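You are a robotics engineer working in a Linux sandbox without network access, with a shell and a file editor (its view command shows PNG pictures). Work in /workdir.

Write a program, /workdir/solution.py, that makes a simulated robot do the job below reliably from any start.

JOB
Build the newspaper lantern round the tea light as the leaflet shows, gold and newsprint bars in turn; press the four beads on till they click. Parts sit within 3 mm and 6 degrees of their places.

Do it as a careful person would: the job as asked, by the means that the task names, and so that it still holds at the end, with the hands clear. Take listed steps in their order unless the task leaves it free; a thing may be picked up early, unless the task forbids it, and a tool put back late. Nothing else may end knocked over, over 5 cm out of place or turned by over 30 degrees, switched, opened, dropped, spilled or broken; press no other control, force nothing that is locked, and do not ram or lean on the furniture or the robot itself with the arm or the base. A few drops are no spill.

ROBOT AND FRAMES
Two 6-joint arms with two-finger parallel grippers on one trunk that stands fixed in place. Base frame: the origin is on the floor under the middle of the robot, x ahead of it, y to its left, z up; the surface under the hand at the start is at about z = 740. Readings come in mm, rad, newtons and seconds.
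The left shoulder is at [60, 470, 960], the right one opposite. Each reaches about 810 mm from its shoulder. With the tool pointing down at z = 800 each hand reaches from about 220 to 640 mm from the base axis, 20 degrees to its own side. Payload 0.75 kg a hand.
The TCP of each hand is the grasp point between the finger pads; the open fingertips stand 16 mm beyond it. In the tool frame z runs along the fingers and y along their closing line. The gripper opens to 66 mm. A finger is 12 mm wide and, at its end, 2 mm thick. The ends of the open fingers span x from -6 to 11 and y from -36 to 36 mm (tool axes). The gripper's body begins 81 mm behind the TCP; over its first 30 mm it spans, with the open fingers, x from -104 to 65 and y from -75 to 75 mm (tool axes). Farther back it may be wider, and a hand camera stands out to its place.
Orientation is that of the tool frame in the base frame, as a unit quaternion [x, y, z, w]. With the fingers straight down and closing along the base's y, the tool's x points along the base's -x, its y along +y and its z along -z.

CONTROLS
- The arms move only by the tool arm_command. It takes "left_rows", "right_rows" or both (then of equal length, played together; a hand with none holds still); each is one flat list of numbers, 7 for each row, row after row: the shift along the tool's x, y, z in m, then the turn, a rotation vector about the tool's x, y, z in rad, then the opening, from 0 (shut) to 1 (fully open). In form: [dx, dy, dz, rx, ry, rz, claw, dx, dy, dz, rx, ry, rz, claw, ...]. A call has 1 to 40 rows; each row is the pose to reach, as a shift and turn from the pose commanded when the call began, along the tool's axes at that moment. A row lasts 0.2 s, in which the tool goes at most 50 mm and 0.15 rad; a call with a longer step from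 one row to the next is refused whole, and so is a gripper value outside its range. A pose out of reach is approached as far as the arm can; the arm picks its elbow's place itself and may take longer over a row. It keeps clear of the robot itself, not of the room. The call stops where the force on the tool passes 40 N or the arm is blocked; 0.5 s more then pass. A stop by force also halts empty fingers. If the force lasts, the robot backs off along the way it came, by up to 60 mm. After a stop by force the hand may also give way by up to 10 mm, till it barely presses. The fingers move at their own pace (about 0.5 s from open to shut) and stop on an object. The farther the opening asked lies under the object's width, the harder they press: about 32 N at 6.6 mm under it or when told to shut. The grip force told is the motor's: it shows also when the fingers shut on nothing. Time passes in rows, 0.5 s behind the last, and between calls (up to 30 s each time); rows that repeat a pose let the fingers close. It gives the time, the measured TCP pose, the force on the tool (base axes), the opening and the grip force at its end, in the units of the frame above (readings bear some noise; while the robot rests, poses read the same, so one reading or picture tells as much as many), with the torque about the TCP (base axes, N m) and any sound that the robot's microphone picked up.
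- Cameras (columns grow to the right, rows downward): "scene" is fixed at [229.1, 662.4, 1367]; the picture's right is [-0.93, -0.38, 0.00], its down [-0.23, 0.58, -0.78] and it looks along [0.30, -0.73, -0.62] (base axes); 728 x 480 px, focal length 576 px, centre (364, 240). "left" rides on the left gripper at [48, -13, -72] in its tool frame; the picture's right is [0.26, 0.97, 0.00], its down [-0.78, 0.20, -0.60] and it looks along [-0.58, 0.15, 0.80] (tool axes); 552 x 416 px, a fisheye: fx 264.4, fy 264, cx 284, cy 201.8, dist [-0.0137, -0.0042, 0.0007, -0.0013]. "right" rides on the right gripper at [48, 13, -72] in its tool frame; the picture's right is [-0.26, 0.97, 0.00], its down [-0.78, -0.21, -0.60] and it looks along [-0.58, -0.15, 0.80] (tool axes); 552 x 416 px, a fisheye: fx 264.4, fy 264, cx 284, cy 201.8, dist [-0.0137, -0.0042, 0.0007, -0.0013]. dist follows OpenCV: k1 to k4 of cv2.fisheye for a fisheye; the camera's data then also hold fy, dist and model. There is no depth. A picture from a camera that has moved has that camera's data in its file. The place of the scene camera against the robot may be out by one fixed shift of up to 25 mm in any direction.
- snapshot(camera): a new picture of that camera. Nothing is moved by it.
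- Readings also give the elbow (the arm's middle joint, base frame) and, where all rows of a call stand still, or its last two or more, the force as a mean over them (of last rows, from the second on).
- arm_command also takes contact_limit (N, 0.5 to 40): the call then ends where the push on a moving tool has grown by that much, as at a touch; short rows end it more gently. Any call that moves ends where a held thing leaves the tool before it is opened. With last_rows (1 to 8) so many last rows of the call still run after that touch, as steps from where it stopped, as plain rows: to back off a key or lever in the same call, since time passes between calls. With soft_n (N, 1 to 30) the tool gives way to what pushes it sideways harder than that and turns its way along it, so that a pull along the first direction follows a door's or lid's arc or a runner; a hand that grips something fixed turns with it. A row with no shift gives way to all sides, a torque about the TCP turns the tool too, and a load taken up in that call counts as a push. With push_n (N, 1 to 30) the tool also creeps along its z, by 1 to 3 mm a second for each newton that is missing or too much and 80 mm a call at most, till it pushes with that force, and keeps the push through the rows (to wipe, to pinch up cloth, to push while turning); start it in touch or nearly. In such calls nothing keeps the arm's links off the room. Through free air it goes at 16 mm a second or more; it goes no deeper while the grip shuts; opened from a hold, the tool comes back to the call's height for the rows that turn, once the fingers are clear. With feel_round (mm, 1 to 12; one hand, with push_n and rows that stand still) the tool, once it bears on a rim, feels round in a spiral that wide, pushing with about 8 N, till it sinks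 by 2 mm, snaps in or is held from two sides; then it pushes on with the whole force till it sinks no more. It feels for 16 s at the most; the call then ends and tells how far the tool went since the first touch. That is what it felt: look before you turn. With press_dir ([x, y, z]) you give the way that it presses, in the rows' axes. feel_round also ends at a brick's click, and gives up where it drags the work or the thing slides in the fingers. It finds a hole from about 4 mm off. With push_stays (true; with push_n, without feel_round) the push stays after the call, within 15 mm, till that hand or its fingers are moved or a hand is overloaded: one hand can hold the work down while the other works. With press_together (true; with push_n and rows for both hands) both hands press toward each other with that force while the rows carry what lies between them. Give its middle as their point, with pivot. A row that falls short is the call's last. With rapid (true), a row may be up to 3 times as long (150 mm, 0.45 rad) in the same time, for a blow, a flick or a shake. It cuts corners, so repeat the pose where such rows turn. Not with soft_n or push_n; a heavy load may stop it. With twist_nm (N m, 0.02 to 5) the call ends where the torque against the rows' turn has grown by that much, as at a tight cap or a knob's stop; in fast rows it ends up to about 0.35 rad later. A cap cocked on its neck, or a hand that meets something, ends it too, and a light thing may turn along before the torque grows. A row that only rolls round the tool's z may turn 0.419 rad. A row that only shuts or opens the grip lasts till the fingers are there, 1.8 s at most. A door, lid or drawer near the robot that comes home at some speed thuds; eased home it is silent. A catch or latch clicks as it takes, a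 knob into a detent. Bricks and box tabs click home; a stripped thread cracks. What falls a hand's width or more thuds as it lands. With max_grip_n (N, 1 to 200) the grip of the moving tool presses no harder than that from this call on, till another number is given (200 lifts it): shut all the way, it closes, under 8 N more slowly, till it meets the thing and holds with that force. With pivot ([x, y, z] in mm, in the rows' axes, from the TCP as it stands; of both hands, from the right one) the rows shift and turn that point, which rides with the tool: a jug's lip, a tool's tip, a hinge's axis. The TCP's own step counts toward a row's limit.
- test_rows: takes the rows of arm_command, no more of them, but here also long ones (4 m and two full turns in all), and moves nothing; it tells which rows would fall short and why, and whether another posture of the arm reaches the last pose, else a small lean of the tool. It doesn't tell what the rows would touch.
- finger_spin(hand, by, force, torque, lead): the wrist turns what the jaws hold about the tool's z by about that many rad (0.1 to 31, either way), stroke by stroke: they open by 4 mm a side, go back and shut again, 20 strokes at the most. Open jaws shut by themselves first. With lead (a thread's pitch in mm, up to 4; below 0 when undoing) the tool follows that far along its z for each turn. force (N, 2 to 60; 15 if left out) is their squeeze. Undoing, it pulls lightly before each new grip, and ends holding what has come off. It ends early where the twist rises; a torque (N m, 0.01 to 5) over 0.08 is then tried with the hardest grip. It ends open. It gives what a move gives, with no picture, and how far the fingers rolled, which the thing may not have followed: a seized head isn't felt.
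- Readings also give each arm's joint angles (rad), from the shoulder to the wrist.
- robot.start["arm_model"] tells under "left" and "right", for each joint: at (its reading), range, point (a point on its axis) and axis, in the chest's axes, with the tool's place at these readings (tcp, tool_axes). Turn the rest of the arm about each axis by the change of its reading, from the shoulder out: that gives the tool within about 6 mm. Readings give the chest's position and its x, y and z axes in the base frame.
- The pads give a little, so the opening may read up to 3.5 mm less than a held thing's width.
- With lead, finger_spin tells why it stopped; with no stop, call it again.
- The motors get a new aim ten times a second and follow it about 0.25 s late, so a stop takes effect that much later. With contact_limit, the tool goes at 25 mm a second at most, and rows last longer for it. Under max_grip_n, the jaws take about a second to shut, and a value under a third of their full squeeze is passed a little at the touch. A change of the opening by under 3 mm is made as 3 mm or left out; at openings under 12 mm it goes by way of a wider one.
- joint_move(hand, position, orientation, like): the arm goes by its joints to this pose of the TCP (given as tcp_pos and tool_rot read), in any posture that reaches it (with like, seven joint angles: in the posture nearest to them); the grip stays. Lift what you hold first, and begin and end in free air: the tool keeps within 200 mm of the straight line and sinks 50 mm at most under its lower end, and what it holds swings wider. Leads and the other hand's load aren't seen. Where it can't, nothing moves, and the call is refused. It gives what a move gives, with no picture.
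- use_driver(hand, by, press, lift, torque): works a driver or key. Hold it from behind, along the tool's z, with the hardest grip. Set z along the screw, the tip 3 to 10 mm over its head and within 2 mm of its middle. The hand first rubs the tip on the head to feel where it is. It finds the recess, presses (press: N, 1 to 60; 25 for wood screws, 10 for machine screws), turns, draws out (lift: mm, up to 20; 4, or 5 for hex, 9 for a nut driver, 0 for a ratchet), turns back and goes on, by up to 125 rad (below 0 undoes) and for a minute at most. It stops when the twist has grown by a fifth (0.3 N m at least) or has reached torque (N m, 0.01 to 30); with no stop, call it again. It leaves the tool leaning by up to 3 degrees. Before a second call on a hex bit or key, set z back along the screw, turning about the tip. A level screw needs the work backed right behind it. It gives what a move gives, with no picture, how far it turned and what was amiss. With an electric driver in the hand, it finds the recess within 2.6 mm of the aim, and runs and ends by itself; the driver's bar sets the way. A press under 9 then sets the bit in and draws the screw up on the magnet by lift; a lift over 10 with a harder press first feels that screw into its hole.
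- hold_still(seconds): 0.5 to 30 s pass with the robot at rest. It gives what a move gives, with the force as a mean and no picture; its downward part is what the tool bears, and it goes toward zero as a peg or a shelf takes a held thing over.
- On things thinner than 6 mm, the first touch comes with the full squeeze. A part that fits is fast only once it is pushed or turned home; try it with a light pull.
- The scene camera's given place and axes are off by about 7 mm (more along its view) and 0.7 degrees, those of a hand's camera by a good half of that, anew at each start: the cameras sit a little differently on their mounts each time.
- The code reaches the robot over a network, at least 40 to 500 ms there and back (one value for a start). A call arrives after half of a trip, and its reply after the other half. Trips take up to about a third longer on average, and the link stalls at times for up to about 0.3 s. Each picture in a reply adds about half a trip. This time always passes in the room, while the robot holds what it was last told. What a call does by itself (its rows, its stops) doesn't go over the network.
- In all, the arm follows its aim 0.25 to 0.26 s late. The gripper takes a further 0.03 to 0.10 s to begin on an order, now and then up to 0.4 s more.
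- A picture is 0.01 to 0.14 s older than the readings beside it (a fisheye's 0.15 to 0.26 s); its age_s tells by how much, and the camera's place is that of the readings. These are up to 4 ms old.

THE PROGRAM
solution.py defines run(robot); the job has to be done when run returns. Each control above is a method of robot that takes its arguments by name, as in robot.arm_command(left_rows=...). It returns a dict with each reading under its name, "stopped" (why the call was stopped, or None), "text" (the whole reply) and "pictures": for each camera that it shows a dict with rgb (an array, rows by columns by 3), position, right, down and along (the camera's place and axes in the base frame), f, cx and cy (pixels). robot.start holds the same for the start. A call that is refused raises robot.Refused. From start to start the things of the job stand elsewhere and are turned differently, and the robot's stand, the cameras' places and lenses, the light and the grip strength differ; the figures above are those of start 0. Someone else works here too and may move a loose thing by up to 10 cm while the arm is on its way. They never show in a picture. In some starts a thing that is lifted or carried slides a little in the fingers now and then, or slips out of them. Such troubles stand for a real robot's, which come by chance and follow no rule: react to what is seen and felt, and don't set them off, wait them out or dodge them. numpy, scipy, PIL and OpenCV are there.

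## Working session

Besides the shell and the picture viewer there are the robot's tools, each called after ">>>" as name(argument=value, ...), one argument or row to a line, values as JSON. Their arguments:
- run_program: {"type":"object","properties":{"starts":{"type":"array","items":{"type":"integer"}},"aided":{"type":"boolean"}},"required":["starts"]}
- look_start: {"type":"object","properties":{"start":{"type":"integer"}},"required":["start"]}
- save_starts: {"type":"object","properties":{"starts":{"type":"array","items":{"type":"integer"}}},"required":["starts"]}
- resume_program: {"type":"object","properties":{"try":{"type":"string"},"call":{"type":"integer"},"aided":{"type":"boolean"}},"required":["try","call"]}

Start 0 reads:
time_s: 0.0
left_tcp_pos: [334.2, 116.4, 1039.9]
left_tool_rot: [0.0, 1.0, 0.004, -0.003]
left_wrist_force: [0.1, 0.0, -0.2]
left_moment: [0.02, 0.03, 0.03]
left_width: 65.9
left_grip_force: 0.1
left_joint angles: [0.911, 0.318, 0.0, 1.208, 0.0, 1.628, 0.909]
left_elbow: [151.9, 351.0, 1225.9]
right_tcp_pos: [335.5, -112.6, 1051.0]
right_tool_rot: [-0.002, 1.0, -0.005, -0.004]
right_wrist_force: [0.7, 0.2, -0.4]
right_moment: [-0.02, -0.01, -0.02]
right_width: 65.9
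right_grip_force: 0.1
right_joint angles: [0.913, 0.333, 0.0, 1.147, 0.0, 1.674, 0.911]
right_elbow: [155.0, -348.0, 1224.0]
chest position: [0.1, 0.0, 960.1]
chest axes: [[1.0, 0.0004, 0.0], [-0.0004, 1.0, 0.0], [0.0, 0.0, 1.0]]
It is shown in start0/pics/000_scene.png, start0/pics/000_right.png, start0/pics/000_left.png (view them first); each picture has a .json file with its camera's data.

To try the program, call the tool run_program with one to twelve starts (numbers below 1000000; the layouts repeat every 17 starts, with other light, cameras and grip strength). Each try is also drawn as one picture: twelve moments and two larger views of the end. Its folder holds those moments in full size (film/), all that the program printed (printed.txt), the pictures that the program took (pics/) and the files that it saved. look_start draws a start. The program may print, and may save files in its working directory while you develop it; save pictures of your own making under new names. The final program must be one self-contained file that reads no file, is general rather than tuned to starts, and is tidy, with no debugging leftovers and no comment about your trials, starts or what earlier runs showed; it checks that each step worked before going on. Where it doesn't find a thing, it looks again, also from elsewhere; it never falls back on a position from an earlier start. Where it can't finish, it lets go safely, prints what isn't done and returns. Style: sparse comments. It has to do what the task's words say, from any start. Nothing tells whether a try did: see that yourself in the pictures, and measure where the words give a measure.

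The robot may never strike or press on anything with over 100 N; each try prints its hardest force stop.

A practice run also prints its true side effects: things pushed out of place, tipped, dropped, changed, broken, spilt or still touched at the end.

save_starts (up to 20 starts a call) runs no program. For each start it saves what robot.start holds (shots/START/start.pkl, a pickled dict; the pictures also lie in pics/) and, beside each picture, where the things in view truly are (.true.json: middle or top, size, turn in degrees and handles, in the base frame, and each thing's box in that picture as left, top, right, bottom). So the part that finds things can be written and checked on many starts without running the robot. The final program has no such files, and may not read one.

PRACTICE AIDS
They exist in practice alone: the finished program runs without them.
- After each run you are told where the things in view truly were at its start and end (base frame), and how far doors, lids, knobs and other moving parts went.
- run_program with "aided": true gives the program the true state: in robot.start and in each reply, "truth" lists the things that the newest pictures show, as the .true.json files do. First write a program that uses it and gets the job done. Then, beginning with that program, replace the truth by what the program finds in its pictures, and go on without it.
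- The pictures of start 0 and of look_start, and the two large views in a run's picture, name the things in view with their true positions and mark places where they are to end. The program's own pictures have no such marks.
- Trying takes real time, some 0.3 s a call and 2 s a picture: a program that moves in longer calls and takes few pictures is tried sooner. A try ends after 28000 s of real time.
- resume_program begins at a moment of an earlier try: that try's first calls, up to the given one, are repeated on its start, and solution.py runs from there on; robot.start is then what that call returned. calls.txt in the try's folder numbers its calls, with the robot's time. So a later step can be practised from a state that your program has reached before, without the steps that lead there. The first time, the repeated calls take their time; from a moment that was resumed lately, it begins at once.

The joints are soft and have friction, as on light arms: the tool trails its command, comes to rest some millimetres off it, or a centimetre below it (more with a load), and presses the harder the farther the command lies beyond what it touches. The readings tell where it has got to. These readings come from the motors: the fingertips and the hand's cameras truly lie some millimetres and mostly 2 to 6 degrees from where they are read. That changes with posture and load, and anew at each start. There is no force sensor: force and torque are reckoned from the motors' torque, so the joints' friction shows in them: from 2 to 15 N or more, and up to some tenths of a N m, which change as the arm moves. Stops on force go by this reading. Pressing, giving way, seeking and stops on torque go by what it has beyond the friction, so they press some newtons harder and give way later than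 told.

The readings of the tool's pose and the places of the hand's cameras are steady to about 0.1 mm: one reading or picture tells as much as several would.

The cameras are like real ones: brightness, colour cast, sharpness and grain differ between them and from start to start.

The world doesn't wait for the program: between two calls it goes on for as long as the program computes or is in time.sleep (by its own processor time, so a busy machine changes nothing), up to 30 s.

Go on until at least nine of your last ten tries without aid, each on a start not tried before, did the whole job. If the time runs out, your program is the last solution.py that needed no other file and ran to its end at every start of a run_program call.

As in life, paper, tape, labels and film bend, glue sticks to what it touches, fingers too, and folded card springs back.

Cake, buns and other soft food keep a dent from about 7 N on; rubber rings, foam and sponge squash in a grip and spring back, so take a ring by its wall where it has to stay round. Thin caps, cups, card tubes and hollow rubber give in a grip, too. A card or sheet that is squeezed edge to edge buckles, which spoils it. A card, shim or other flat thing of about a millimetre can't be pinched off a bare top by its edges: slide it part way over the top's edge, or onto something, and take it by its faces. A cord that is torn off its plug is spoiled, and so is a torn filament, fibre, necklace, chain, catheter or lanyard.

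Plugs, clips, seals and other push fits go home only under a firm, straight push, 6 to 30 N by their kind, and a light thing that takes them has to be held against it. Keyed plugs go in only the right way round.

```bash
cd /workdir; ls -laR . | head -50; cat start0/pics/*.json; nproc; free -g; python3 -V
```

```text
.:
total 16
drwxr-xr-x  4 agent agent 4096 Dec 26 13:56 .
drwxr-xr-x 22 root  root  4096 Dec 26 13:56 ..
drwxr-xr-x  2 agent agent 4096 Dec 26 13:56 pics
drwxr-xr-x  3 agent agent 4096 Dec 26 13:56 start0

./pics:
total 8
drwxr-xr-x 2 agent agent 4096 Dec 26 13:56 .
drwxr-xr-x 4 agent agent 4096 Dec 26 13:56 ..

./start0:
total 12
drwxr-xr-x 3 agent agent 4096 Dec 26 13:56 .
drwxr-xr-x 4 agent agent 4096 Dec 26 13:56 ..
drwxr-xr-x 2 agent agent 4096 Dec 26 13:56 pics

./start0/pics:
total 1088
drwxr-xr-x 2 agent agent   4096 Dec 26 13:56 .
drwxr-xr-x 3 agent agent   4096 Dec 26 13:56 ..
-rw-r--r-- 1 agent agent    274 Jan  1  1970 000_left.json
-rw-r--r-- 1 agent agent 307884 Jan  1  1970 000_left.png
-rw-r--r-- 1 agent agent    275 Jan  1  1970 000_right.json
-rw-r--r-- 1 agent agent 307004 Jan  1  1970 000_right.png
-rw-r--r-- 1 agent agent    195 Jan  1  1970 000_scene.json
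-rw-r--r-- 1 agent agent 473513 Jan  1  1970 000_scene.png
{"position": [286.1, 103.0, 1111.7], "right": [-0.2541, 0.9671, 0.0111], "down": [0.7801, 0.1982, 0.5933], "along": [0.5716, 0.1594, -0.8049], "f": 264.4, "cx": 284.0, "cy": 201.8, "fy": 264.0, "dist": [-0.0137, -0.0042, 0.0007, -0.0013], "model": "fisheye", "age_s": 0.173}{"position": [286.9, -99.4, 1124.1], "right": [0.255, 0.9669, -0.0111], "down": [0.7802, -0.1989, 0.5931], "along": [0.5712, -0.1599, -0.8051], "f": 264.4, "cx": 284.0, "cy": 201.8, "fy": 264.0, "dist": [-0.0137, -0.0042, 0.0007, -0.0013], "model": "fisheye", "age_s": 0.199}{"position": [229.1, 662.4, 1367.0], "right": [-0.9262, -0.3771, 0.0], "down": [-0.2346, 0.5761, -0.783], "along": [0.2953, -0.7252, -0.622], "f": 575.9, "cx": 364.0, "cy": 240.0, "age_s": 0.066}2
               total        used        free      shared  buff/cache   available
Mem:               3           0           3           0           0           3
Swap:              0           0           0
Python 3.13.15
```

View /workdir/start0/pics/000_scene.png

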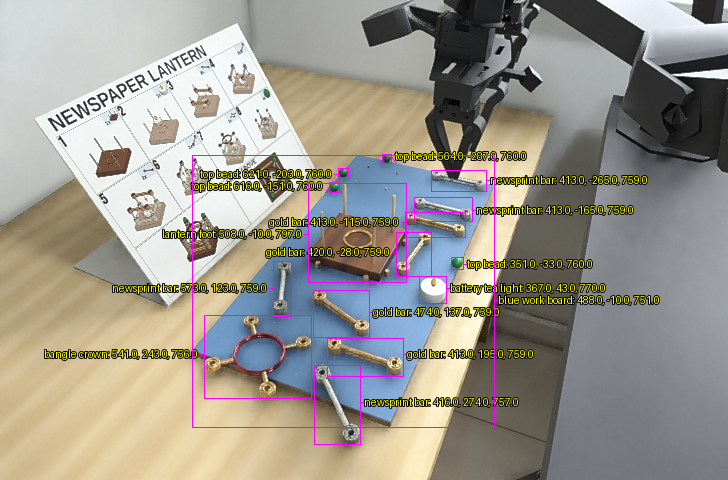

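View /workdir/start0/pics/000_right.png

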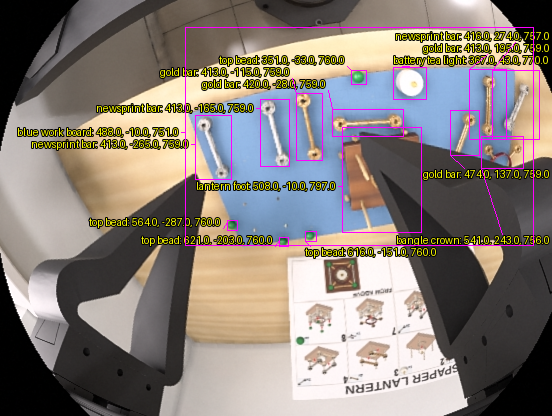

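View /workdir/start0/pics/000_left.png

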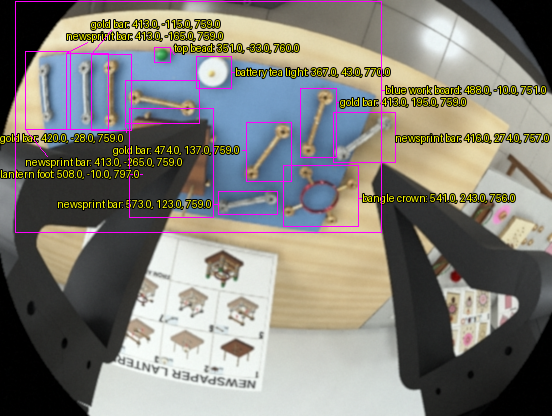

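>>> save_starts(
  starts=[0,1,2,3,4,5,6,7,8,9,10,11,12,13,14,15,16],
)

```text
shots/0: start.pkl, pics/000_scene.true.json, pics/000_right.true.json, pics/000_left.true.json
shots/1: start.pkl, pics/000_scene.true.json, pics/000_right.true.json, pics/000_left.true.json
shots/2: start.pkl, pics/000_scene.true.json, pics/000_right.true.json, pics/000_left.true.json
shots/3: start.pkl, pics/000_scene.true.json, pics/000_right.true.json, pics/000_left.true.json
shots/4: start.pkl, pics/000_scene.true.json, pics/000_right.true.json, pics/000_left.true.json
shots/5: start.pkl, pics/000_scene.true.json, pics/000_right.true.json, pics/000_left.true.json
shots/6: start.pkl, pics/000_scene.true.json, pics/000_right.true.json, pics/000_left.true.json
shots/7: start.pkl, pics/000_scene.true.json, pics/000_right.true.json, pics/000_left.true.json
shots/8: start.pkl, pics/000_scene.true.json, pics/000_right.true.json, pics/000_left.true.json
shots/9: start.pkl, pics/000_scene.true.json, pics/000_right.true.json, pics/000_left.true.json
shots/10: start.pkl, pics/000_scene.true.json, pics/000_right.true.json, pics/000_left.true.json
shots/11: start.pkl, pics/000_scene.true.json, pics/000_right.true.json, pics/000_left.true.json
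shots/12: start.pkl, pics/000_scene.true.json, pics/000_right.true.json, pics/000_left.true.json
shots/13: start.pkl, pics/000_scene.true.json, pics/000_right.true.json, pics/000_left.true.json
shots/14: start.pkl, pics/000_scene.true.json, pics/000_right.true.json, pics/000_left.true.json
shots/15: start.pkl, pics/000_scene.true.json, pics/000_right.true.json, pics/000_left.true.json
shots/16: start.pkl, pics/000_scene.true.json, pics/000_right.true.json, pics/000_left.true.json
```

>>> look_start(
  start=1,
)

```text
time_s: 0.0
left_tcp_pos: [352.4, 28.9, 965.4]
left_tool_rot: [0.0, 1.0, 0.007, -0.004]
left_wrist_force: [-0.8, 0.1, -0.4]
left_moment: [0.01, -0.01, 0.0]
left_width: 65.9
left_grip_force: 0.2
left_joint angles: [0.984, 0.668, 0.0, 0.88, 0.0, 1.609, 0.983]
left_elbow: [187.9, 276.0, 1159.1]
right_tcp_pos: [334.8, -251.0, 1048.2]
right_tool_rot: [0.0, 1.0, -0.004, -0.003]
right_wrist_force: [0.6, -0.6, 0.2]
right_moment: [0.03, 0.0, 0.02]
right_width: 65.9
right_grip_force: 0.0
right_joint angles: [0.674, -0.021, 0.0, 1.635, 0.0, 1.536, 0.674]
right_elbow: [102.0, -437.0, 1261.0]
chest position: [0.2, -0.2, 960.0]
chest axes: [[1.0, 0.0004, 0.0], [-0.0004, 1.0, 0.0], [0.0, 0.0, 1.0]]
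pictures: runs/002_start1/pics/000_scene.png, runs/002_start1/pics/000_right.png, runs/002_start1/pics/000_left.png
```

```bash
cd /workdir; ls -R shots/0 runs; cat shots/0/pics/000_scene.true.json; python3 -c "
import pickle
s=pickle.load(open('shots/0/start.pkl','rb'))
for k,v in s.items():
    if k!='pictures': print(k,repr(v))
    else:
        for c,p in v.items(): print(c,{a:(b if a!='rgb' else b.shape) for a,b in p.items()})
"; pip list 2>/dev/null
```

```text
runs:
002_start1

runs/002_start1:
pics

runs/002_start1/pics:
000_left.json
000_left.png
000_right.json
000_right.png
000_scene.json
000_scene.png

shots/0:
pics
start.pkl

shots/0/pics:
000_left.json
000_left.png
000_left.true.json
000_right.json
000_right.png
000_right.true.json
000_scene.json
000_scene.png
000_scene.true.json
{"time_s": 0.0, "things": [{"name": "battery tea light", "centre": [367.0, 43.0, 770.0], "size": [38.0, 38.0, 36.0], "yaw": -70.0, "tilt": 0, "foot_top_z": [752.0, 788.0], "box": [419, 276, 446, 303]}, {"name": "gold bar", "centre": [474.0, 137.0, 759.0], "size": [104.0, 20.0, 14.0], "yaw": 159.0, "tilt": 0, "foot_top_z": [752.0, 766.0], "box": [313, 290, 369, 337]}, {"name": "gold bar", "centre": [420.0, -28.0, 759.0], "size": [104.0, 20.0, 14.0], "yaw": 85.0, "tilt": 0, "foot_top_z": [752.0, 766.0], "box": [396, 232, 431, 276]}, {"name": "newsprint bar", "centre": [573.0, 123.0, 759.0], "size": [104.0, 20.0, 14.0], "yaw": 114.0, "tilt": 0, "foot_top_z": [752.0, 766.0], "box": [273, 261, 291, 316]}, {"name": "newsprint bar", "centre": [413.0, -165.0, 759.0], "size": [104.0, 20.0, 14.0], "yaw": 0.0, "tilt": 0, "foot_top_z": [752.0, 766.0], "box": [414, 197, 472, 221]}, {"name": "gold bar", "centre": [413.0, 195.0, 759.0], "size": [104.0, 20.0, 14.0], "yaw": 0.0, "tilt": 0, "foot_top_z":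 [752.0, 766.0], "box": [327, 338, 403, 376]}, {"name": "gold bar", "centre": [413.0, -115.0, 759.0], "size": [104.0, 20.0, 14.0], "yaw": 0.0, "tilt": 0, "foot_top_z": [752.0, 766.0], "box": [405, 212, 465, 237]}, {"name": "newsprint bar", "centre": [416.0, 274.0, 757.0], "size": [104.0, 20.0, 14.0], "yaw": 139.0, "tilt": 16, "foot_top_z": [739.0, 775.0], "box": [314, 365, 360, 444]}, {"name": "newsprint bar", "centre": [413.0, -265.0, 759.0], "size": [104.0, 20.0, 14.0], "yaw": 0.0, "tilt": 0, "foot_top_z": [752.0, 766.0], "box": [431, 170, 486, 191]}, {"name": "bangle crown", "centre": [541.0, 243.0, 756.0], "size": [104.0, 104.0, 8.0], "yaw": -94.0, "tilt": 0, "foot_top_z": [752.0, 760.0], "box": [204, 315, 311, 398]}, {"name": "top bead", "centre": [564.0, -287.0, 760.0], "size": [18.0, 18.0, 16.0], "yaw": 38.0, "tilt": 0, "foot_top_z": [752.0, 768.0], "box": [382, 154, 391, 163]}, {"name": "top bead", "centre": [351.0, -33.0, 760.0], "size": [18.0, 18.0, 16.0], "yaw": 141.0, "tilt": 0, "foot_top_z": [752.0, 768.0], "box": [451, 257, 463, 269]}, {"name": "top bead", "centre": [621.0, -203.0, 760.0], "size": [18.0, 18.0, 16.0], "yaw": -69.0, "tilt": 0, "foot_top_z": [752.0, 768.0], "box": [338, 168, 348, 177]}, {"name": "top bead", "centre": [616.0, -151.0, 760.0], "size": [18.0, 18.0, 16.0], "yaw": -47.0, "tilt": 0, "foot_top_z": [752.0, 768.0], "box": [329, 182, 339, 192]}, {"name": "lantern foot", "centre": [508.0, -10.0, 797.0], "size": [120.0, 120.0, 91.0], "yaw": -90.0, "tilt": 0, "foot_top_z": [752.0, 843.0], "box": [308, 183, 406, 282]}, {"name": "blue work board", "centre": [488.0, -10.0, 751.0], "size": [560.0, 280.0, 22.0], "yaw": -90.0, "tilt": 0, "foot_top_z": [740.0, 762.0], "box": [192, 155, 494, 427]}]}stopped None
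text 'time_s: 0.0\nleft_tcp_pos: [334.2, 116.4, 1039.9]\nleft_tool_rot: [0.0, 1.0, 0.004, -0.003]\nleft_wrist_force: [0.1, 0.0, -0.2]\nleft_moment: [0.02, 0.03, 0.03]\nleft_width: 65.9\nleft_grip_force: 0.1\nleft_joint angles: [0.911, 0.318, 0.0, 1.208, 0.0, 1.628, 0.909]\nleft_elbow: [151.9, 351.0, 1225.9]\nright_tcp_pos: [335.5, -112.6, 1051.0]\nright_tool_rot: [-0.002, 1.0, -0.005, -0.004]\nright_wrist_force: [0.7, 0.2, -0.4]\nright_moment: [-0.02, -0.01, -0.02]\nright_width: 65.9\nright_grip_force: 0.1\nright_joint angles: [0.913, 0.333, 0.0, 1.147, 0.0, 1.674, 0.911]\nright_elbow: [155.0, -348.0, 1224.0]\nchest position: [0.1, 0.0, 960.1]\nchest axes: [[1.0, 0.0004, 0.0], [-0.0004, 1.0, 0.0], [0.0, 0.0, 1.0]]'
time_s 0.0
left_tcp_pos [334.2, 116.4, 1039.9]
left_tool_rot [0.0, 1.0, 0.004, -0.003]
left_wrist_force [0.1, 0.0, -0.2]
left_moment [0.02, 0.03, 0.03]
left_width 65.9
left_grip_force 0.1
left_joint angles [0.911, 0.318, 0.0, 1.208, 0.0, 1.628, 0.909]
left_elbow [151.9, 351.0, 1225.9]
right_tcp_pos [335.5, -112.6, 1051.0]
right_tool_rot [-0.002, 1.0, -0.005, -0.004]
right_wrist_force [0.7, 0.2, -0.4]
right_moment [-0.02, -0.01, -0.02]
right_width 65.9
right_grip_force 0.1
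right_joint angles [0.913, 0.333, 0.0, 1.147, 0.0, 1.674, 0.911]
right_elbow [155.0, -348.0, 1224.0]
chest position [0.1, 0.0, 960.1]
chest axes [[1.0, 0.0004, 0.0], [-0.0004, 1.0, 0.0], [0.0, 0.0, 1.0]]
scene {'position': array([ 229.1,  662.4, 1367. ]), 'right': array([-0.9262, -0.3771,  0.    ]), 'down': array([-0.2346,  0.5761, -0.783 ]), 'along': array([ 0.2953, -0.7252, -0.622 ]), 'f': 575.9, 'cx': 364.0, 'cy': 240.0, 'age_s': 0.066, 'rgb': (480, 728, 3)}
right {'position': array([ 286.9,  -99.4, 1124.1]), 'right': array([ 0.255 ,  0.9669, -0.0111]), 'down': array([ 0.7802, -0.1989,  0.5931]), 'along': array([ 0.5712, -0.1599, -0.8051]), 'f': 264.4, 'cx': 284.0, 'cy': 201.8, 'fy': 264.0, 'dist': array([-0.0137, -0.0042,  0.0007, -0.0013]), 'model': 'fisheye', 'age_s': 0.199, 'rgb': (416, 552, 3)}
left {'position': array([ 286.1,  103. , 1111.7]), 'right': array([-0.2541,  0.9671,  0.0111]), 'down': array([0.7801, 0.1982, 0.5933]), 'along': array([ 0.5716,  0.1594, -0.8049]), 'f': 264.4, 'cx': 284.0, 'cy': 201.8, 'fy': 264.0, 'dist': array([-0.0137, -0.0042,  0.0007, -0.0013]), 'model': 'fisheye', 'age_s': 0.173, 'rgb': (416, 552, 3)}
arm_model {'left': {'at': [0.91089, 0.31817, 0.0, 1.20812, 0.00087, 1.62769, 0.90967], 'range': [[-3.05433, 3.05433], [-1.81514, 1.22173], [0.0, 0.0], [0.03491, 3.10669], [-3.05433, 3.05433], [-1.8326, 2.19911], [-3.05433, 3.05433]], 'point': [[60.0, 470.0, -48.0], [60.0, 470.0, 0.0], [60.0, 470.0, 0.0], [152.2, 351.2, 266.3], [274.7, 193.3, 275.2], [335.9, 114.4, 279.6], [335.1, 115.4, 174.9]], 'axis': [[0.0, 0.0, -1.0], [0.7901, 0.613, 0.0], [0.0, 0.0, 0.0], [0.7901, 0.613, 0.0], [-0.6124, 0.7893, -0.0444], [0.7901, 0.613, -0.0008], [0.0083, -0.0094, 0.9999]], 'slides': [False, False, False, False, False, False, False], 'tcp': [334.4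, 116.2, 79.9], 'tool_axes': [[-1.0, 0.0005, 0.0075], [0.0006, 1.0, 0.0093], [-0.0075, 0.0094, -0.9999]]}, 'right': {'at': [0.91351, 0.33406, 0.0, 1.14755, 0.00052, 1.6729, 0.91036], 'range': [[-3.05433, 3.05433], [-1.81514, 1.22173], [0.0, 0.0], [0.03491, 3.10669], [-3.05433, 3.05433], [-1.8326, 2.19911], [-3.05433, 3.05433]], 'point': [[60.0, -470.0, -48.1], [60.0, -470.0, 0.0], [60.0, -470.0, 0.0], [154.5, -347.6, 263.9], [276.2, -189.9, 281.7], [337.0, -111.0, 290.6], [336.2, -112.1, 185.9]], 'axis': [[0.0, 0.0, 1.0], [-0.7916, 0.611, 0.0], [0.0, 0.0, 0.0], [-0.7916, 0.611, 0.0], [0.6085, 0.7885, 0.0891], [-0.7917, 0.6109, 0.0005], [-0.0083, -0.0099, -0.9999]], 'slides': [False, False, False, False, False, False, False], 'tcp': [335.5, -113.0, 90.9], 'tool_axes': [[-1.0, -0.0023, 0.0075], [-0.0024, 0.9999, -0.0099], [-0.0075, -0.0099, -0.9999]]}}
```

View /workdir/runs/002_start1/pics/000_scene.png

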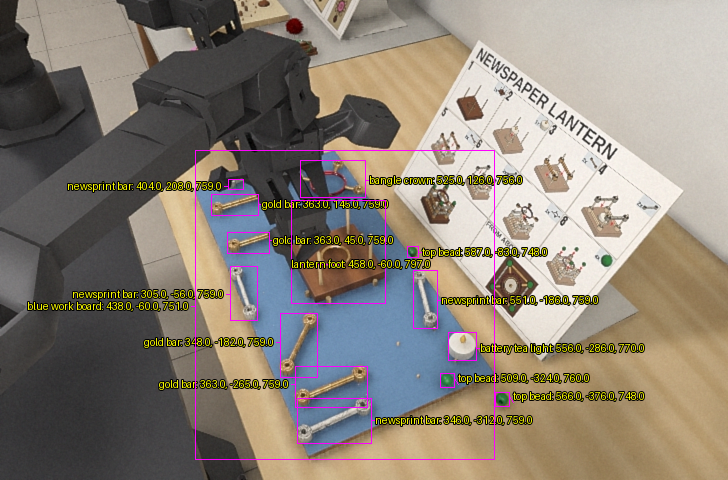

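```bash
cd /workdir; mkdir -p v; cat > mont.py <<'E'
import sys, cv2, numpy as np
def mont(files, cols, out, scale=1.0, labels=None):
    ims=[cv2.imread(f) if isinstance(f,str) else f for f in files]
    h=max(i.shape[0] for i in ims); w=max(i.shape[1] for i in ims)
    rows=(len(ims)+cols-1)//cols
    M=np.zeros((rows*h,cols*w,3),np.uint8)
    for k,i in enumerate(ims):
        i=i.copy()
        if labels: cv2.putText(i,str(labels[k]),(5,20),0,0.7,(0,0,255),2)
        M[k//cols*h:k//cols*h+i.shape[0],k%cols*w:k%cols*w+i.shape[1]]=i
    if scale!=1: M=cv2.resize(M,None,fx=scale,fy=scale,interpolation=cv2.INTER_AREA if scale<1 else cv2.INTER_CUBIC)
    cv2.imwrite(out,M)
if __name__=='__main__':
    mont(sys.argv[4:],int(sys.argv[2]),sys.argv[1],float(sys.argv[3]),[f.split('/')[-1][:-4] for f in sys.argv[4:]])
E
python3 -c "
from mont import *
mont([f'shots/{i}/pics/000_scene.png' for i in range(2,8)],2,'v/a.png',1,list(range(2,8)))
mont([f'shots/{i}/pics/000_scene.png' for i in range(8,17)],3,'v/b.png',0.85,list(range(8,17)))
"
python3 - <<'E'
import json
for i in range(17):
    seen={}
    for c in ['scene','left','right']:
        for t in json.load(open(f'shots/{i}/pics/000_{c}.true.json'))['things']:
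            seen[(t['name'],tuple(t['centre']))]=t
    print('---',i,len(seen), json.load(open(f'shots/{i}/pics/000_scene.json'))['position'])
    print('; '.join(f"{k[0].replace('newsprint','N').replace('gold','G').replace(' bar','').replace('battery ','').replace('top ','').replace('bangle ','').replace('lantern ','').replace('blue work ','')} {int(k[1][0])},{int(k[1][1])},{int(k[1][2])} y{int(t['yaw'])}"+(f" T{t['tilt']}" if t['tilt'] else '') for k,t in sorted(seen.items())))
E
```

```text
--- 0 16 [229.1, 662.4, 1367.0]
crown 541,243,756 y-94; tea light 367,43,770 y-70; board 488,-10,751 y-90; G 413,-115,759 y0; G 413,195,759 y0; G 420,-28,759 y85; G 474,137,759 y159; foot 508,-10,797 y-90; N 413,-265,759 y0; N 413,-165,759 y0; N 416,274,757 y139 T16; N 573,123,759 y114; bead 351,-33,760 y141; bead 564,-287,760 y38; bead 616,-151,760 y-47; bead 621,-203,760 y-69
--- 1 16 [225.1, -682.4, 1498.6]
crown 525,126,756 y3; tea light 556,-286,770 y99; board 438,-60,751 y-90; G 348,-182,759 y46; G 363,-265,759 y0; G 363,45,759 y0; G 363,145,759 y0; foot 458,-60,797 y-90; N 305,-56,759 y87; N 346,-312,759 y-178; N 404,208,759 y8; N 551,-186,759 y-108; bead 418,82,760 y-53; bead 509,-324,760 y16; bead 566,-376,748 y-6 T109; bead 587,-83,748 y-126
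--- 2 16 [218.9, -552.4, 1500.7]
crown 569,131,756 y167; tea light 516,-111,770 y99; board 488,-10,751 y-90; G 395,-21,759 y84; G 413,-115,759 y0; G 453,-222,759 y-20; G 536,283,755 y141 T13; foot 508,-10,797 y-90; N 374,235,759 y-59; N 413,-165,759 y0; N 413,145,759 y0; N 435,-288,759 y167; bead 585,-222,760 y170; bead 596,-134,760 y33; bead 610,-308,748 y-139 T155; bead 619,-211,760 y-10
--- 3 16 [128.7, 517.9, 1389.0]
crown 523,100,756 y97; tea light 557,-333,770 y-34; board 438,-60,751 y-90; G 328,-97,758 y179 T1; G 359,-344,757 y49 T14; G 363,-165,759 y0; G 363,45,759 y0; foot 458,-60,797 y-90; N 334,134,759 y144; N 363,195,759 y0; N 468,-316,758 y-92 T1; N 519,-193,759 y-91; bead 369,-42,760 y-63; bead 526,-282,760 y21; bead 546,-90,760 y136; bead 591,-119,748 y173
--- 4 16 [249.1, -581.7, 1488.8]
crown 558,165,756 y-82; tea light 499,-173,770 y-10; board 488,-10,751 y-90; G 390,-166,759 y178; G 413,-215,759 y0; G 413,195,759 y0; G 611,-37,759 y81; foot 508,-10,797 y-90; N 385,95,759 y159; N 394,-4,759 y-92; N 395,273,757 y13 T31; N 518,-287,758 y-72 T2; bead 351,-48,760 y136; bead 571,-148,760 y36; bead 623,-284,760 y-38; bead 626,-125,760 y145
--- 5 16 [250.4, -647.0, 1412.1]
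crown 529,172,756 y-166; tea light 490,-186,770 y-169; board 438,-60,751 y-90; G 324,36,759 y-147; G 363,-265,759 y0; G 363,-165,759 y0; G 363,145,759 y0; foot 458,-60,797 y-90; N 335,228,757 y-105 T11; N 363,-215,759 y0; N 363,95,759 y0; N 377,-339,759 y14; bead 329,-130,760 y117; bead 434,26,760 y130; bead 549,-39,760 y-116; bead 569,-169,760 y119
--- 6 16 [-187.1, 416.3, 1351.8]
crown 485,90,756 y7; tea light 485,-176,770 y-15; board 438,-60,751 y-90; G 314,-257,759 y-91; G 331,-84,759 y-153; G 359,132,759 y-178; G 599,99,750 y-90 T90; foot 458,-60,797 y-90; N 363,95,759 y0; N 457,-347,756 y-164 T20; N 511,227,757 y62 T12; N 554,-57,759 y-76; bead 322,-174,760 y110; bead 332,-355,748 y-136; bead 441,-248,760 y-58; bead 571,-282,760 y75
--- 7 16 [114.6, -656.0, 1481.3]
crown 524,137,756 y-29; tea light 560,-136,770 y85; board 438,-60,751 y-90; G 338,5,759 y63; G 353,-169,759 y175; G 363,-265,759 y0; G 402,170,759 y-74; foot 458,-60,797 y-90; N 316,228,756 y69 T11; N 333,-355,754 y-150 T9; N 363,-215,759 y0; N 363,95,759 y0; bead 309,-114,760 y92; bead 444,-301,760 y-9; bead 506,-158,760 y107; bead 583,-377,749 y81 T79
--- 8 16 [136.6, -37.2, 1708.1]
crown 529,163,756 y86; tea light 568,-209,770 y-47; board 438,-10,751 y-90; G 363,-215,759 y0; G 363,95,759 y0; G 365,-105,759 y167; G 384,202,759 y-4; foot 458,-10,797 y-90; N 333,-9,759 y-46; N 363,-165,759 y0; N 381,156,759 y-173; N 554,-298,747 y-176; bead 372,-260,760 y-163; bead 431,-255,760 y-67; bead 471,-275,760 y-148; bead 602,-43,748 y-30 T155
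--- 9 16 [190.0, -678.4, 1877.8]
crown 484,69,756 y-176; tea light 518,-170,770 y-90; board 438,-60,751 y-90; G 333,-50,759 y128; G 363,145,759 y0; G 448,-266,759 y179; G 554,-72,759 y-83; foot 458,-60,797 y-90; N 353,-361,750 y3 T90; N 382,198,759 y21; N 394,-175,759 y1; N 506,227,756 y144 T16; bead 475,-160,760 y-12; bead 526,-266,760 y-57; bead 562,-296,760 y-96; bead 575,-257,760 y147
--- 10 16 [161.8, -90.6, 1744.0]
crown 458,169,756 y-164; tea light 491,-217,770 y28; G 302,65,759 y-64; G 313,-315,759 y0; G 313,-215,759 y0; G 408,49,759 y-164; foot 408,-110,797 y-90; leaflet 659,-170,873 y-91; N 300,-125,759 y58; N 326,-369,759 y16; N 329,176,756 y170 T27; N 434,-350,759 y94; bead 388,-17,760 y-25; bead 430,-271,760 y107; bead 470,-385,760 y-163; bead 522,-366,760 y168
--- 11 16 [155.0, -652.7, 1525.0]
crown 540,92,756 y174; tea light 334,-115,770 y-108; board 438,-60,751 y-90; G 330,-4,759 y26; G 363,145,759 y0; G 513,-161,759 y-173; G 579,-355,756 y101 T10; foot 458,-60,797 y-90; N 330,-334,758 y76 T2; N 363,-215,759 y0; N 363,95,759 y0; N 562,-77,759 y-113; bead 286,-129,748 y-110; bead 409,-153,760 y86; bead 418,-320,760 y130; bead 615,-240,748 y168 T131
--- 12 16 [176.2, 221.0, 1685.8]
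crown 496,141,756 y6; tea light 377,84,770 y-82; board 438,-10,751 y-90; G 307,-264,758 y94 T1; G 329,-50,759 y85; G 356,264,758 y142 T3; G 373,-27,759 y93; foot 458,-10,797 y-90; N 413,-299,756 y-122 T12; N 488,-164,759 y56; N 517,284,750 y179 T90; N 549,-21,759 y81; bead 354,-300,748 y116; bead 399,-127,760 y-123; bead 494,-302,748 y-29; bead 548,-286,760 y-104
--- 13 16 [175.2, 630.0, 1431.6]
crown 573,251,756 y-111; tea light 483,-274,770 y-103; board 488,-10,751 y-90; G 389,166,759 y-152; G 413,95,759 y0; G 423,-113,759 y173; G 450,-203,759 y-178; foot 508,-10,797 y-90; N 403,276,756 y29 T18; N 573,107,759 y-163; N 578,-314,750 y179 T90; N 579,-214,759 y81; bead 381,-240,760 y74; bead 416,-12,760 y-97; bead 433,-275,760 y47; bead 560,-117,760 y-35
--- 14 16 [226.1, -11.1, 1706.2]
crown 538,-213,756 y98; tea light 560,-98,770 y133; board 438,-60,751 y-90; G 322,-31,759 y100; G 363,-265,759 y0; G 363,-165,759 y0; G 363,145,759 y0; foot 458,-60,797 y-90; N 331,-116,759 y-178; N 346,-214,759 y176; N 363,95,759 y0; N 375,230,756 y95 T10; bead 368,-332,760 y73; bead 368,-54,760 y-62; bead 415,-325,760 y-83; bead 448,-274,760 y1
--- 15 16 [137.7, -572.6, 1368.3]
crown 581,182,756 y-88; tea light 605,-219,770 y12; board 488,-10,751 y-90; G 413,-215,759 y0; G 413,95,759 y0; G 413,195,759 y0; G 419,-144,759 y-174; foot 508,-10,797 y-90; N 412,-37,759 y87; N 413,-265,759 y0; N 413,245,759 y0; N 420,151,759 y9; bead 377,-77,760 y-100; bead 406,-304,748 y-125; bead 618,-85,760 y-167; bead 625,79,760 y46
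--- 16 16 [36.2, 591.8, 1810.7]
crown 581,134,756 y72; tea light 407,117,770 y20; board 488,-10,751 y-90; G 380,54,759 y-170; G 470,-296,757 y95 T11; G 503,-149,759 y-75; G 557,279,754 y4 T16; foot 508,-10,797 y-90; N 370,-292,758 y140 T17; N 407,277,754 y8 T9; N 412,188,759 y-173; N 413,-165,759 y0; bead 357,-34,760 y-47; bead 552,-251,760 y-54; bead 578,-122,760 y-67; bead 624,-71,760 y86
```

View /workdir/v/a.png

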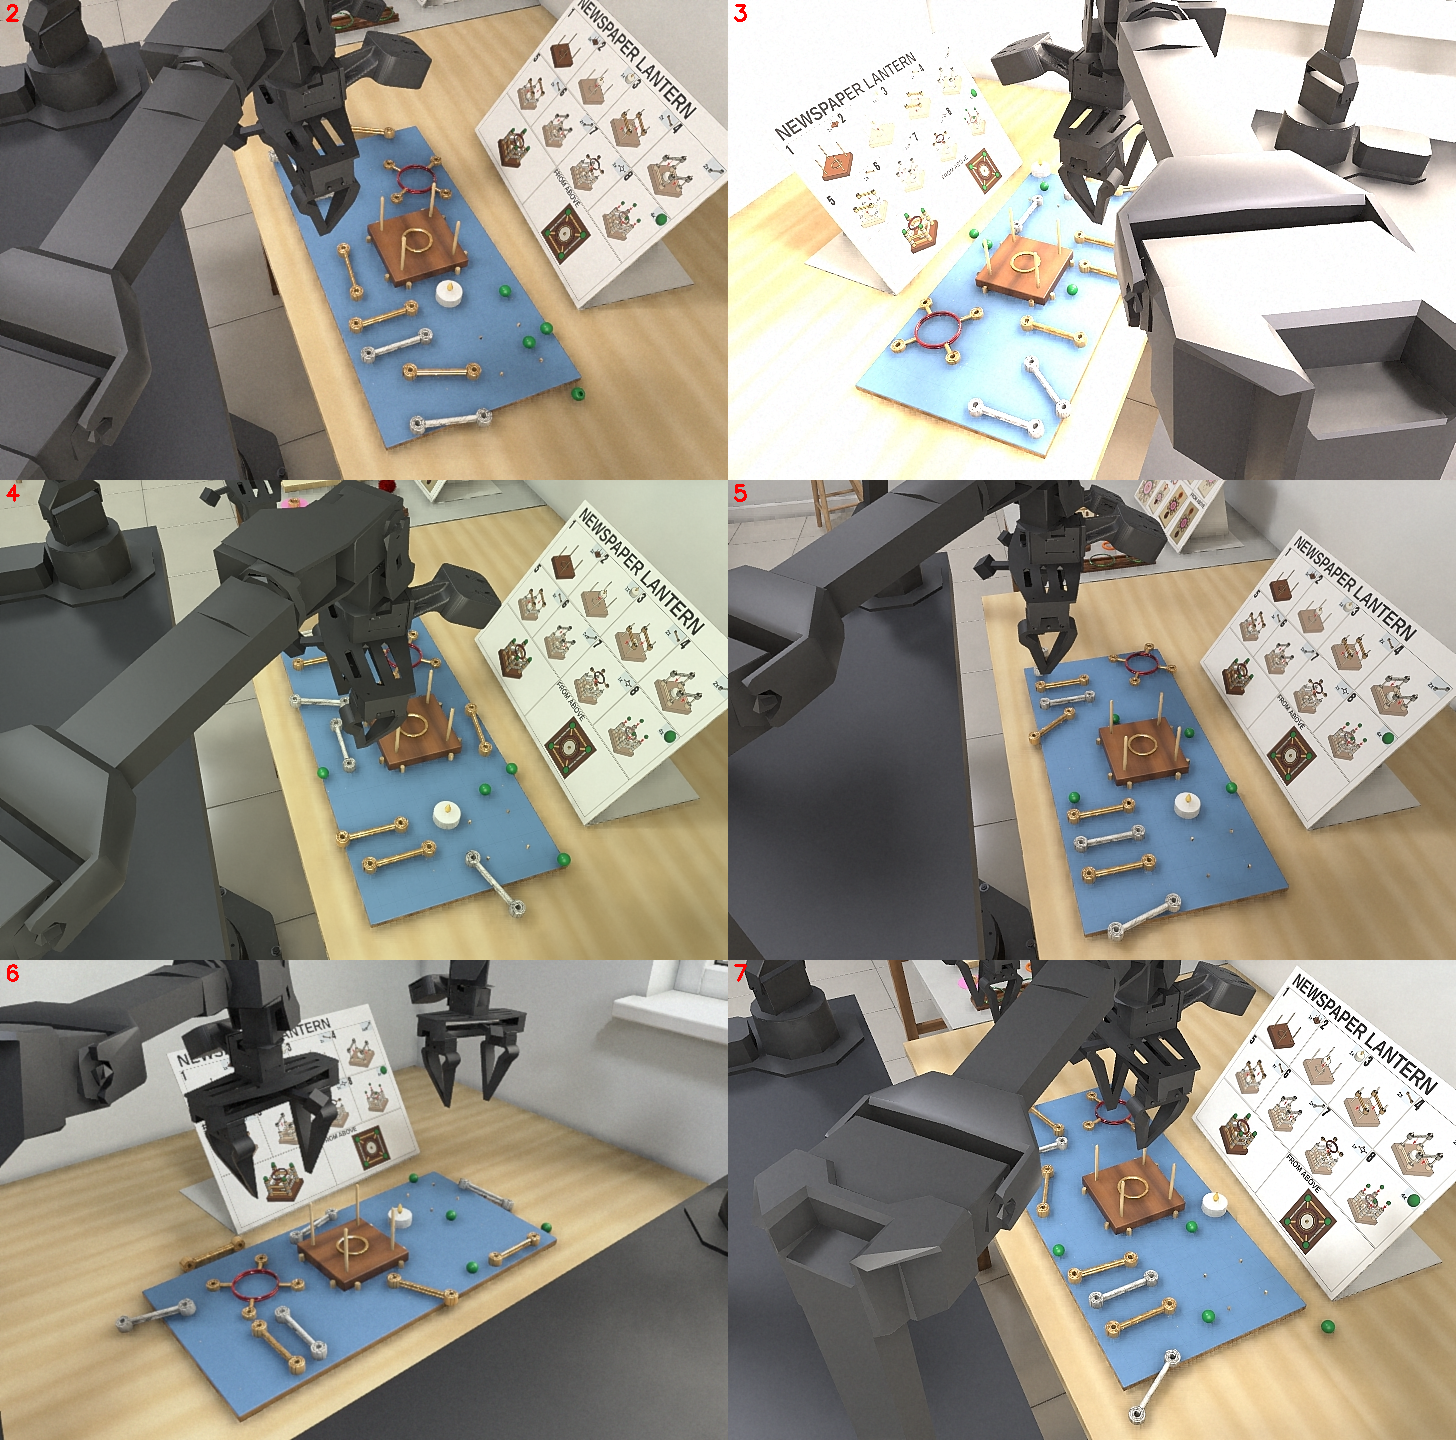

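```bash
cd /workdir; python3 - <<'E'
import json
for i in range(17):
    for c in ['scene','left','right']:
        for t in json.load(open(f'shots/{i}/pics/000_{c}.true.json'))['things']:
            if t['name'] not in ('gold bar','newsprint bar','top bead','bangle crown','battery tea light','lantern foot','blue work board'): print(i,c,t)
E
python3 -c "
import cv2
a=cv2.imread('shots/0/pics/000_scene.png')[20:310,30:320]
cv2.imwrite('v/a.png',cv2.resize(a,None,fx=4,fy=4,interpolation=cv2.INTER_CUBIC))"
```

```text
10 scene {'name': 'lantern leaflet', 'centre': [659.0, -170.0, 873.0], 'size': [420.0, 193.0, 265.0], 'yaw': -91.0, 'tilt': 0, 'foot_top_z': [740.0, 1005.0], 'box': [304, 0, 592, 123]}
10 left {'name': 'lantern leaflet', 'centre': [659.0, -170.0, 873.0], 'size': [420.0, 193.0, 265.0], 'yaw': -91.0, 'tilt': 0, 'foot_top_z': [740.0, 1005.0], 'box': [46, 150, 242, 391]}
10 right {'name': 'lantern leaflet', 'centre': [659.0, -170.0, 873.0], 'size': [420.0, 193.0, 265.0], 'yaw': -91.0, 'tilt': 0, 'foot_top_z': [740.0, 1005.0], 'box': [276, 71, 530, 358]}
```

View /workdir/v/a.png

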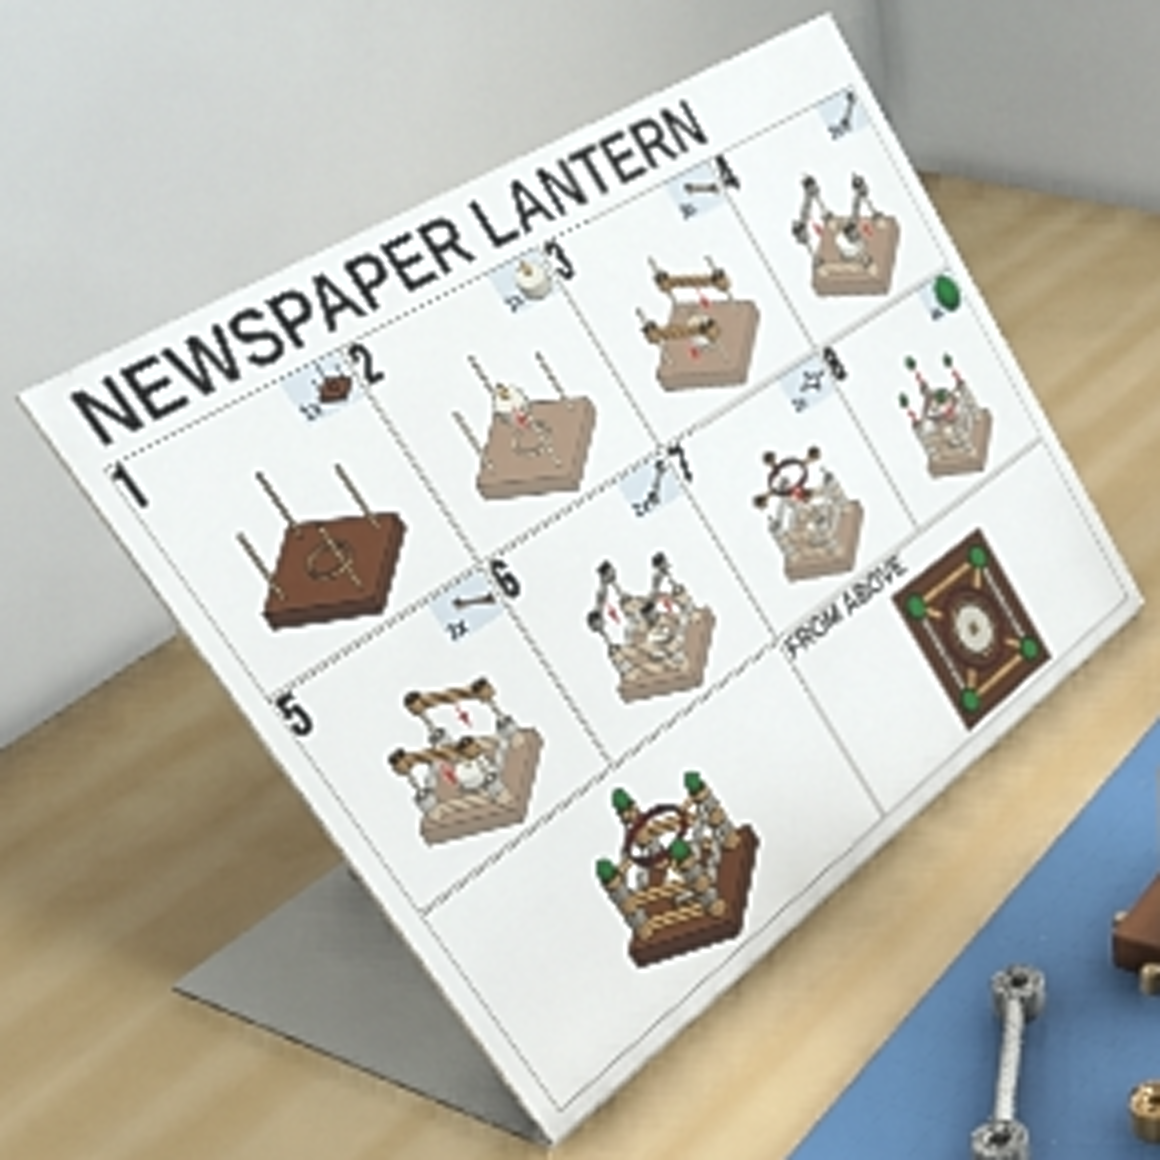

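```bash
cd /workdir; cat > solution.py <<'E'
import numpy as np, time, os, sys, json
from scipy.spatial.transform import Rotation as Rot
def pose(r,h): return np.array(r[h+'_tcp_pos'],float), Rot.from_quat(r[h+'_tool_rot'])
DOWN=Rot.from_quat([0,1,0,0])
def run(robot):
    print(os.getcwd(), os.listdir('.'), sys.version, os.cpu_count(), [a for a in dir(robot) if not a.startswith('_')])
    st={'r':robot.start}
    def go(h,p,R,op=1.0,**kw):
        p0,R0=pose(st['r'],h)
        d=R0.inv().apply(np.array(p)-p0); w=(R0.inv()*R).as_rotvec()
        n=int(max(1,np.ceil(np.linalg.norm(d)/40),np.ceil(np.linalg.norm(w)/0.13)))
        rows=[]
        for i in range(1,n+1): rows+=list(d*i/n/1000)+list(w*i/n)+[op]
        t=time.time()
        r=robot.arm_command(**{h+'_rows':[float(x) for x in rows]},**kw)
        st['r']=r
        p1,R1=pose(r,h)
        print('go',h,p,n,'err',np.round(p1-p,1),np.round(np.degrees((R1*R.inv()).as_rotvec()),2),'t',r['time_s'],'real',round(time.time()-t,2),list(r['pictures']),r['stopped'],r[h+'_wrist_force'])
        return r
    def snap(c):
        t=time.time(); r=robot.snapshot(camera=c); print('snap',c,round(time.time()-t,2),list(r.keys()) if c=='scene' else '',r.get('time_s')); return r
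    r=go('right',[300,-330,1000],DOWN); print(r['text']); print(r.keys())
    snap('scene')
    go('left',[413,195,900],DOWN); snap('left')
    go('left',[413,195,830],DOWN); snap('left')
    go('left',[413,195,795],DOWN); snap('left')
    go('left',[413,195,795],DOWN)
    go('left',[413,195,900],DOWN)
    go('left',[508,-10,900],DOWN); snap('left')
    go('left',[508,-10,875],DOWN); snap('left')
    go('left',[440,-10,875],DOWN); snap('left')
    go('left',[541,243,900],DOWN)
    go('left',[541,243,800],DOWN); snap('left')
    go('left',[400,243,1000],DOWN)
    go('right',[351,-33,900],DOWN)
    go('right',[351,-33,800],DOWN); snap('right')
    go('right',[351,-33,900],DOWN)
    go('right',[508,-10,875],DOWN); snap('right')
    R=Rot.from_euler('y',-35,degrees=True)*DOWN
    go('right',[400,-10,875],R); snap('right')
    print(robot.test_rows(right_rows=[-0.3,0,0,0,0,0,1]))
    print(robot.hold_still(seconds=0.5)['text'])
E
```

```text
(no output)
```

>>> run_program(
  starts=[0],
  aided=true,
)

```text
start 0: the program ran to its end; ended at 34 s after 30 calls; force stops 0; side effects: none; picture: runs/003_start0/film.png
truly, at the start (base frame, mm): battery tea light middle [367.0, 43.0, 770.0], turned -70.0 degrees; gold bar middle [474.0, 137.0, 759.0], turned 159.0 degrees; gold bar middle [420.0, -28.0, 759.0], turned 85.0 degrees; newsprint bar middle [573.0, 123.0, 759.0], turned 114.0 degrees; newsprint bar middle [413.0, -165.0, 759.0], turned 0.0 degrees; gold bar middle [413.0, 195.0, 759.0], turned 0.0 degrees; gold bar middle [413.0, -115.0, 759.0], turned 0.0 degrees; newsprint bar middle [416.0, 274.0, 757.0], turned 139.0 degrees; newsprint bar middle [413.0, -265.0, 759.0], turned 0.0 degrees; bangle crown middle [541.0, 243.0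, 756.0], turned -94.0 degrees; top bead middle [564.0, -287.0, 760.0], turned 38.0 degrees; top bead middle [351.0, -33.0, 760.0], turned 141.0 degrees; top bead middle [621.0, -203.0, 760.0], turned -69.0 degrees; top bead middle [616.0, -151.0, 760.0], turned -47.0 degrees; lantern foot middle [508.0, -10.0, 797.0], turned -90.0 degrees; blue work board middle [488.0, -10.0, 751.0], turned -90.0 degrees
truly, at the end (base frame, mm): battery tea light middle [367.0, 43.0, 770.0], turned -70.0 degrees; gold bar middle [474.0, 137.0, 759.0], turned 159.0 degrees; gold bar middle [420.0, -28.0, 759.0], turned 85.0 degrees; newsprint bar middle [573.0, 123.0, 759.0], turned 114.0 degrees; newsprint bar middle [413.0, -165.0, 759.0], turned 0.0 degrees; gold bar middle [413.0, 195.0, 759.0], turned 0.0 degrees; gold bar middle [413.0, -115.0, 759.0], turned 0.0 degrees; newsprint bar middle [416.0, 274.0, 757.0], turned 139.0 degrees; newsprint bar middle [413.0, -265.0, 759.0], turned 0.0 degrees; bangle crown middle [541.0, 243.0, 756.0], turned -94.0 degrees; top bead middle [564.0, -287.0, 760.0], turned 38.0 degrees; top bead middle [351.0, -33.0, 760.0], turned 141.0 degrees; top bead middle [616.0, -151.0, 760.0], turned -47.0 degrees; blue work board middle [488.0, -10.0, 751.0], turned -90.0 degrees; lantern foot middle [508.0, -10.0, 797.0], turned -90.0 degrees; lantern leaflet middle [793.0, -7.0, 873.0], turned -94.0 degrees
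0, 766.0]}, {'name': 'newsprint bar', 'centre': [413.0, -165.0, 759.0], 'size': [104.0, 20.0, 14.0], 'yaw': 0.0, 'tilt': 0, 'foot_top_z': [752.0, 766.0]}, {'name': 'gold bar', 'centre': [413.0, 195.0, 759.0], 'size': [104.0, 20.0, 14.0], 'yaw': 0.0, 'tilt': 0, 'foot_top_z': [752.0, 766.0]}, {'name': 'gold bar', 'centre': [413.0, -115.0, 759.0], 'size': [104.0, 20.0, 14.0], 'yaw': 0.0, 'tilt': 0, 'foot_top_z': [752.0, 766.0]}, {'name': 'newsprint bar', 'centre': [416.0, 274.0, 757.0], 'size': [104.0, 20.0, 14.0], 'yaw': 139.0, 'tilt': 16, 'foot_top_z': [739.0, 775.0]}, {'name': 'newsprint bar', 'centre': [413.0, -265.0, 759.0], 'size': [104.0, 20.0, 14.0], 'yaw': 0.0, 'tilt': 0, 'foot_top_z': [752.0, 766.0]}, {'name': 'bangle crown', 'centre': [541.0, 243.0, 756.0], 'size': [104.0, 104.0, 8.0], 'yaw': -94.0, 'tilt': 0, 'foot_top_z': [752.0, 760.0]}, {'name': 'top bead', 'centre': [564.0, -287.0, 760.0], 'size': [18.0, 18.0, 16.0], 'yaw': 38.0, 'tilt': 0, 'foot_top_z': [752.0, 768.0]}, {'name': 'top bead', 'centre': [351.0, -33.0, 760.0], 'size': [18.0, 18.0, 16.0], 'yaw': 141.0, 'tilt': 0, 'foot_top_z': [752.0, 768.0]}, {'name': 'top bead', 'centre': [621.0, -203.0, 760.0], 'size': [18.0, 18.0, 16.0], 'yaw': -69.0, 'tilt': 0, 'foot_top_z': [752.0, 768.0]}, {'name': 'top bead', 'centre': [616.0, -151.0, 760.0], 'size': [18.0, 18.0, 16.0], 'yaw': -47.0, 'tilt': 0, 'foot_top_z': [752.0, 768.0]}, {'name': 'blue work board', 'centre': [488.0, -10.0, 751.0], 'size': [560.0, 280.0, 22.0], 'yaw': -90.0, 'tilt': 0, 'foot_top_z': [740.0, 762.0]}, {'name': 'lantern foot', 'centre': [508.0, -10.0, 797.0], 'size': [120.0, 120.0, 91.0], 'yaw': -90.0, 'tilt': 0, 'foot_top_z': [752.0, 843.0]}], 'pictures': {}}
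time_s: 33.6
left_tcp_pos: [400.5, 245.2, 985.1]
left_tool_rot: [0.003, 1.0, 0.008, -0.01]
left_wrist_force: [7.3, -4.3, -1.1]
left_mean force: [6.32, -3.81, -0.96]
left_moment: [-0.08, -0.06, -0.03]
left_width: 65.9
left_grip_force: 0.0
left_joint angles: [0.585, 0.202, 0.0, 1.56, -0.002, 1.405, 0.576]
left_elbow: [159.0, 405.0, 1242.1]
right_tcp_pos: [402.4, -11.0, 862.9]
right_tool_rot: [0.002, 0.954, -0.01, 0.298]
right_wrist_force: [8.2, 15.0, -3.3]
right_mean force: [8.16, 16.57, -3.41]
right_moment: [-0.23, 0.14, -0.19]
right_width: 65.9
right_grip_force: 0.1
right_joint angles: [1.112, 0.714, 0.0, 1.271, -0.667, 0.993, 1.442]
right_elbow: [167.0, -254.1, 1147.9]
chest position: [0.1, 0.0, 960.1]
chest axes: [[1.0, 0.0, 0.0], [0.0, 1.0, 0.0], [0.0, 0.0, 1.0]]
```

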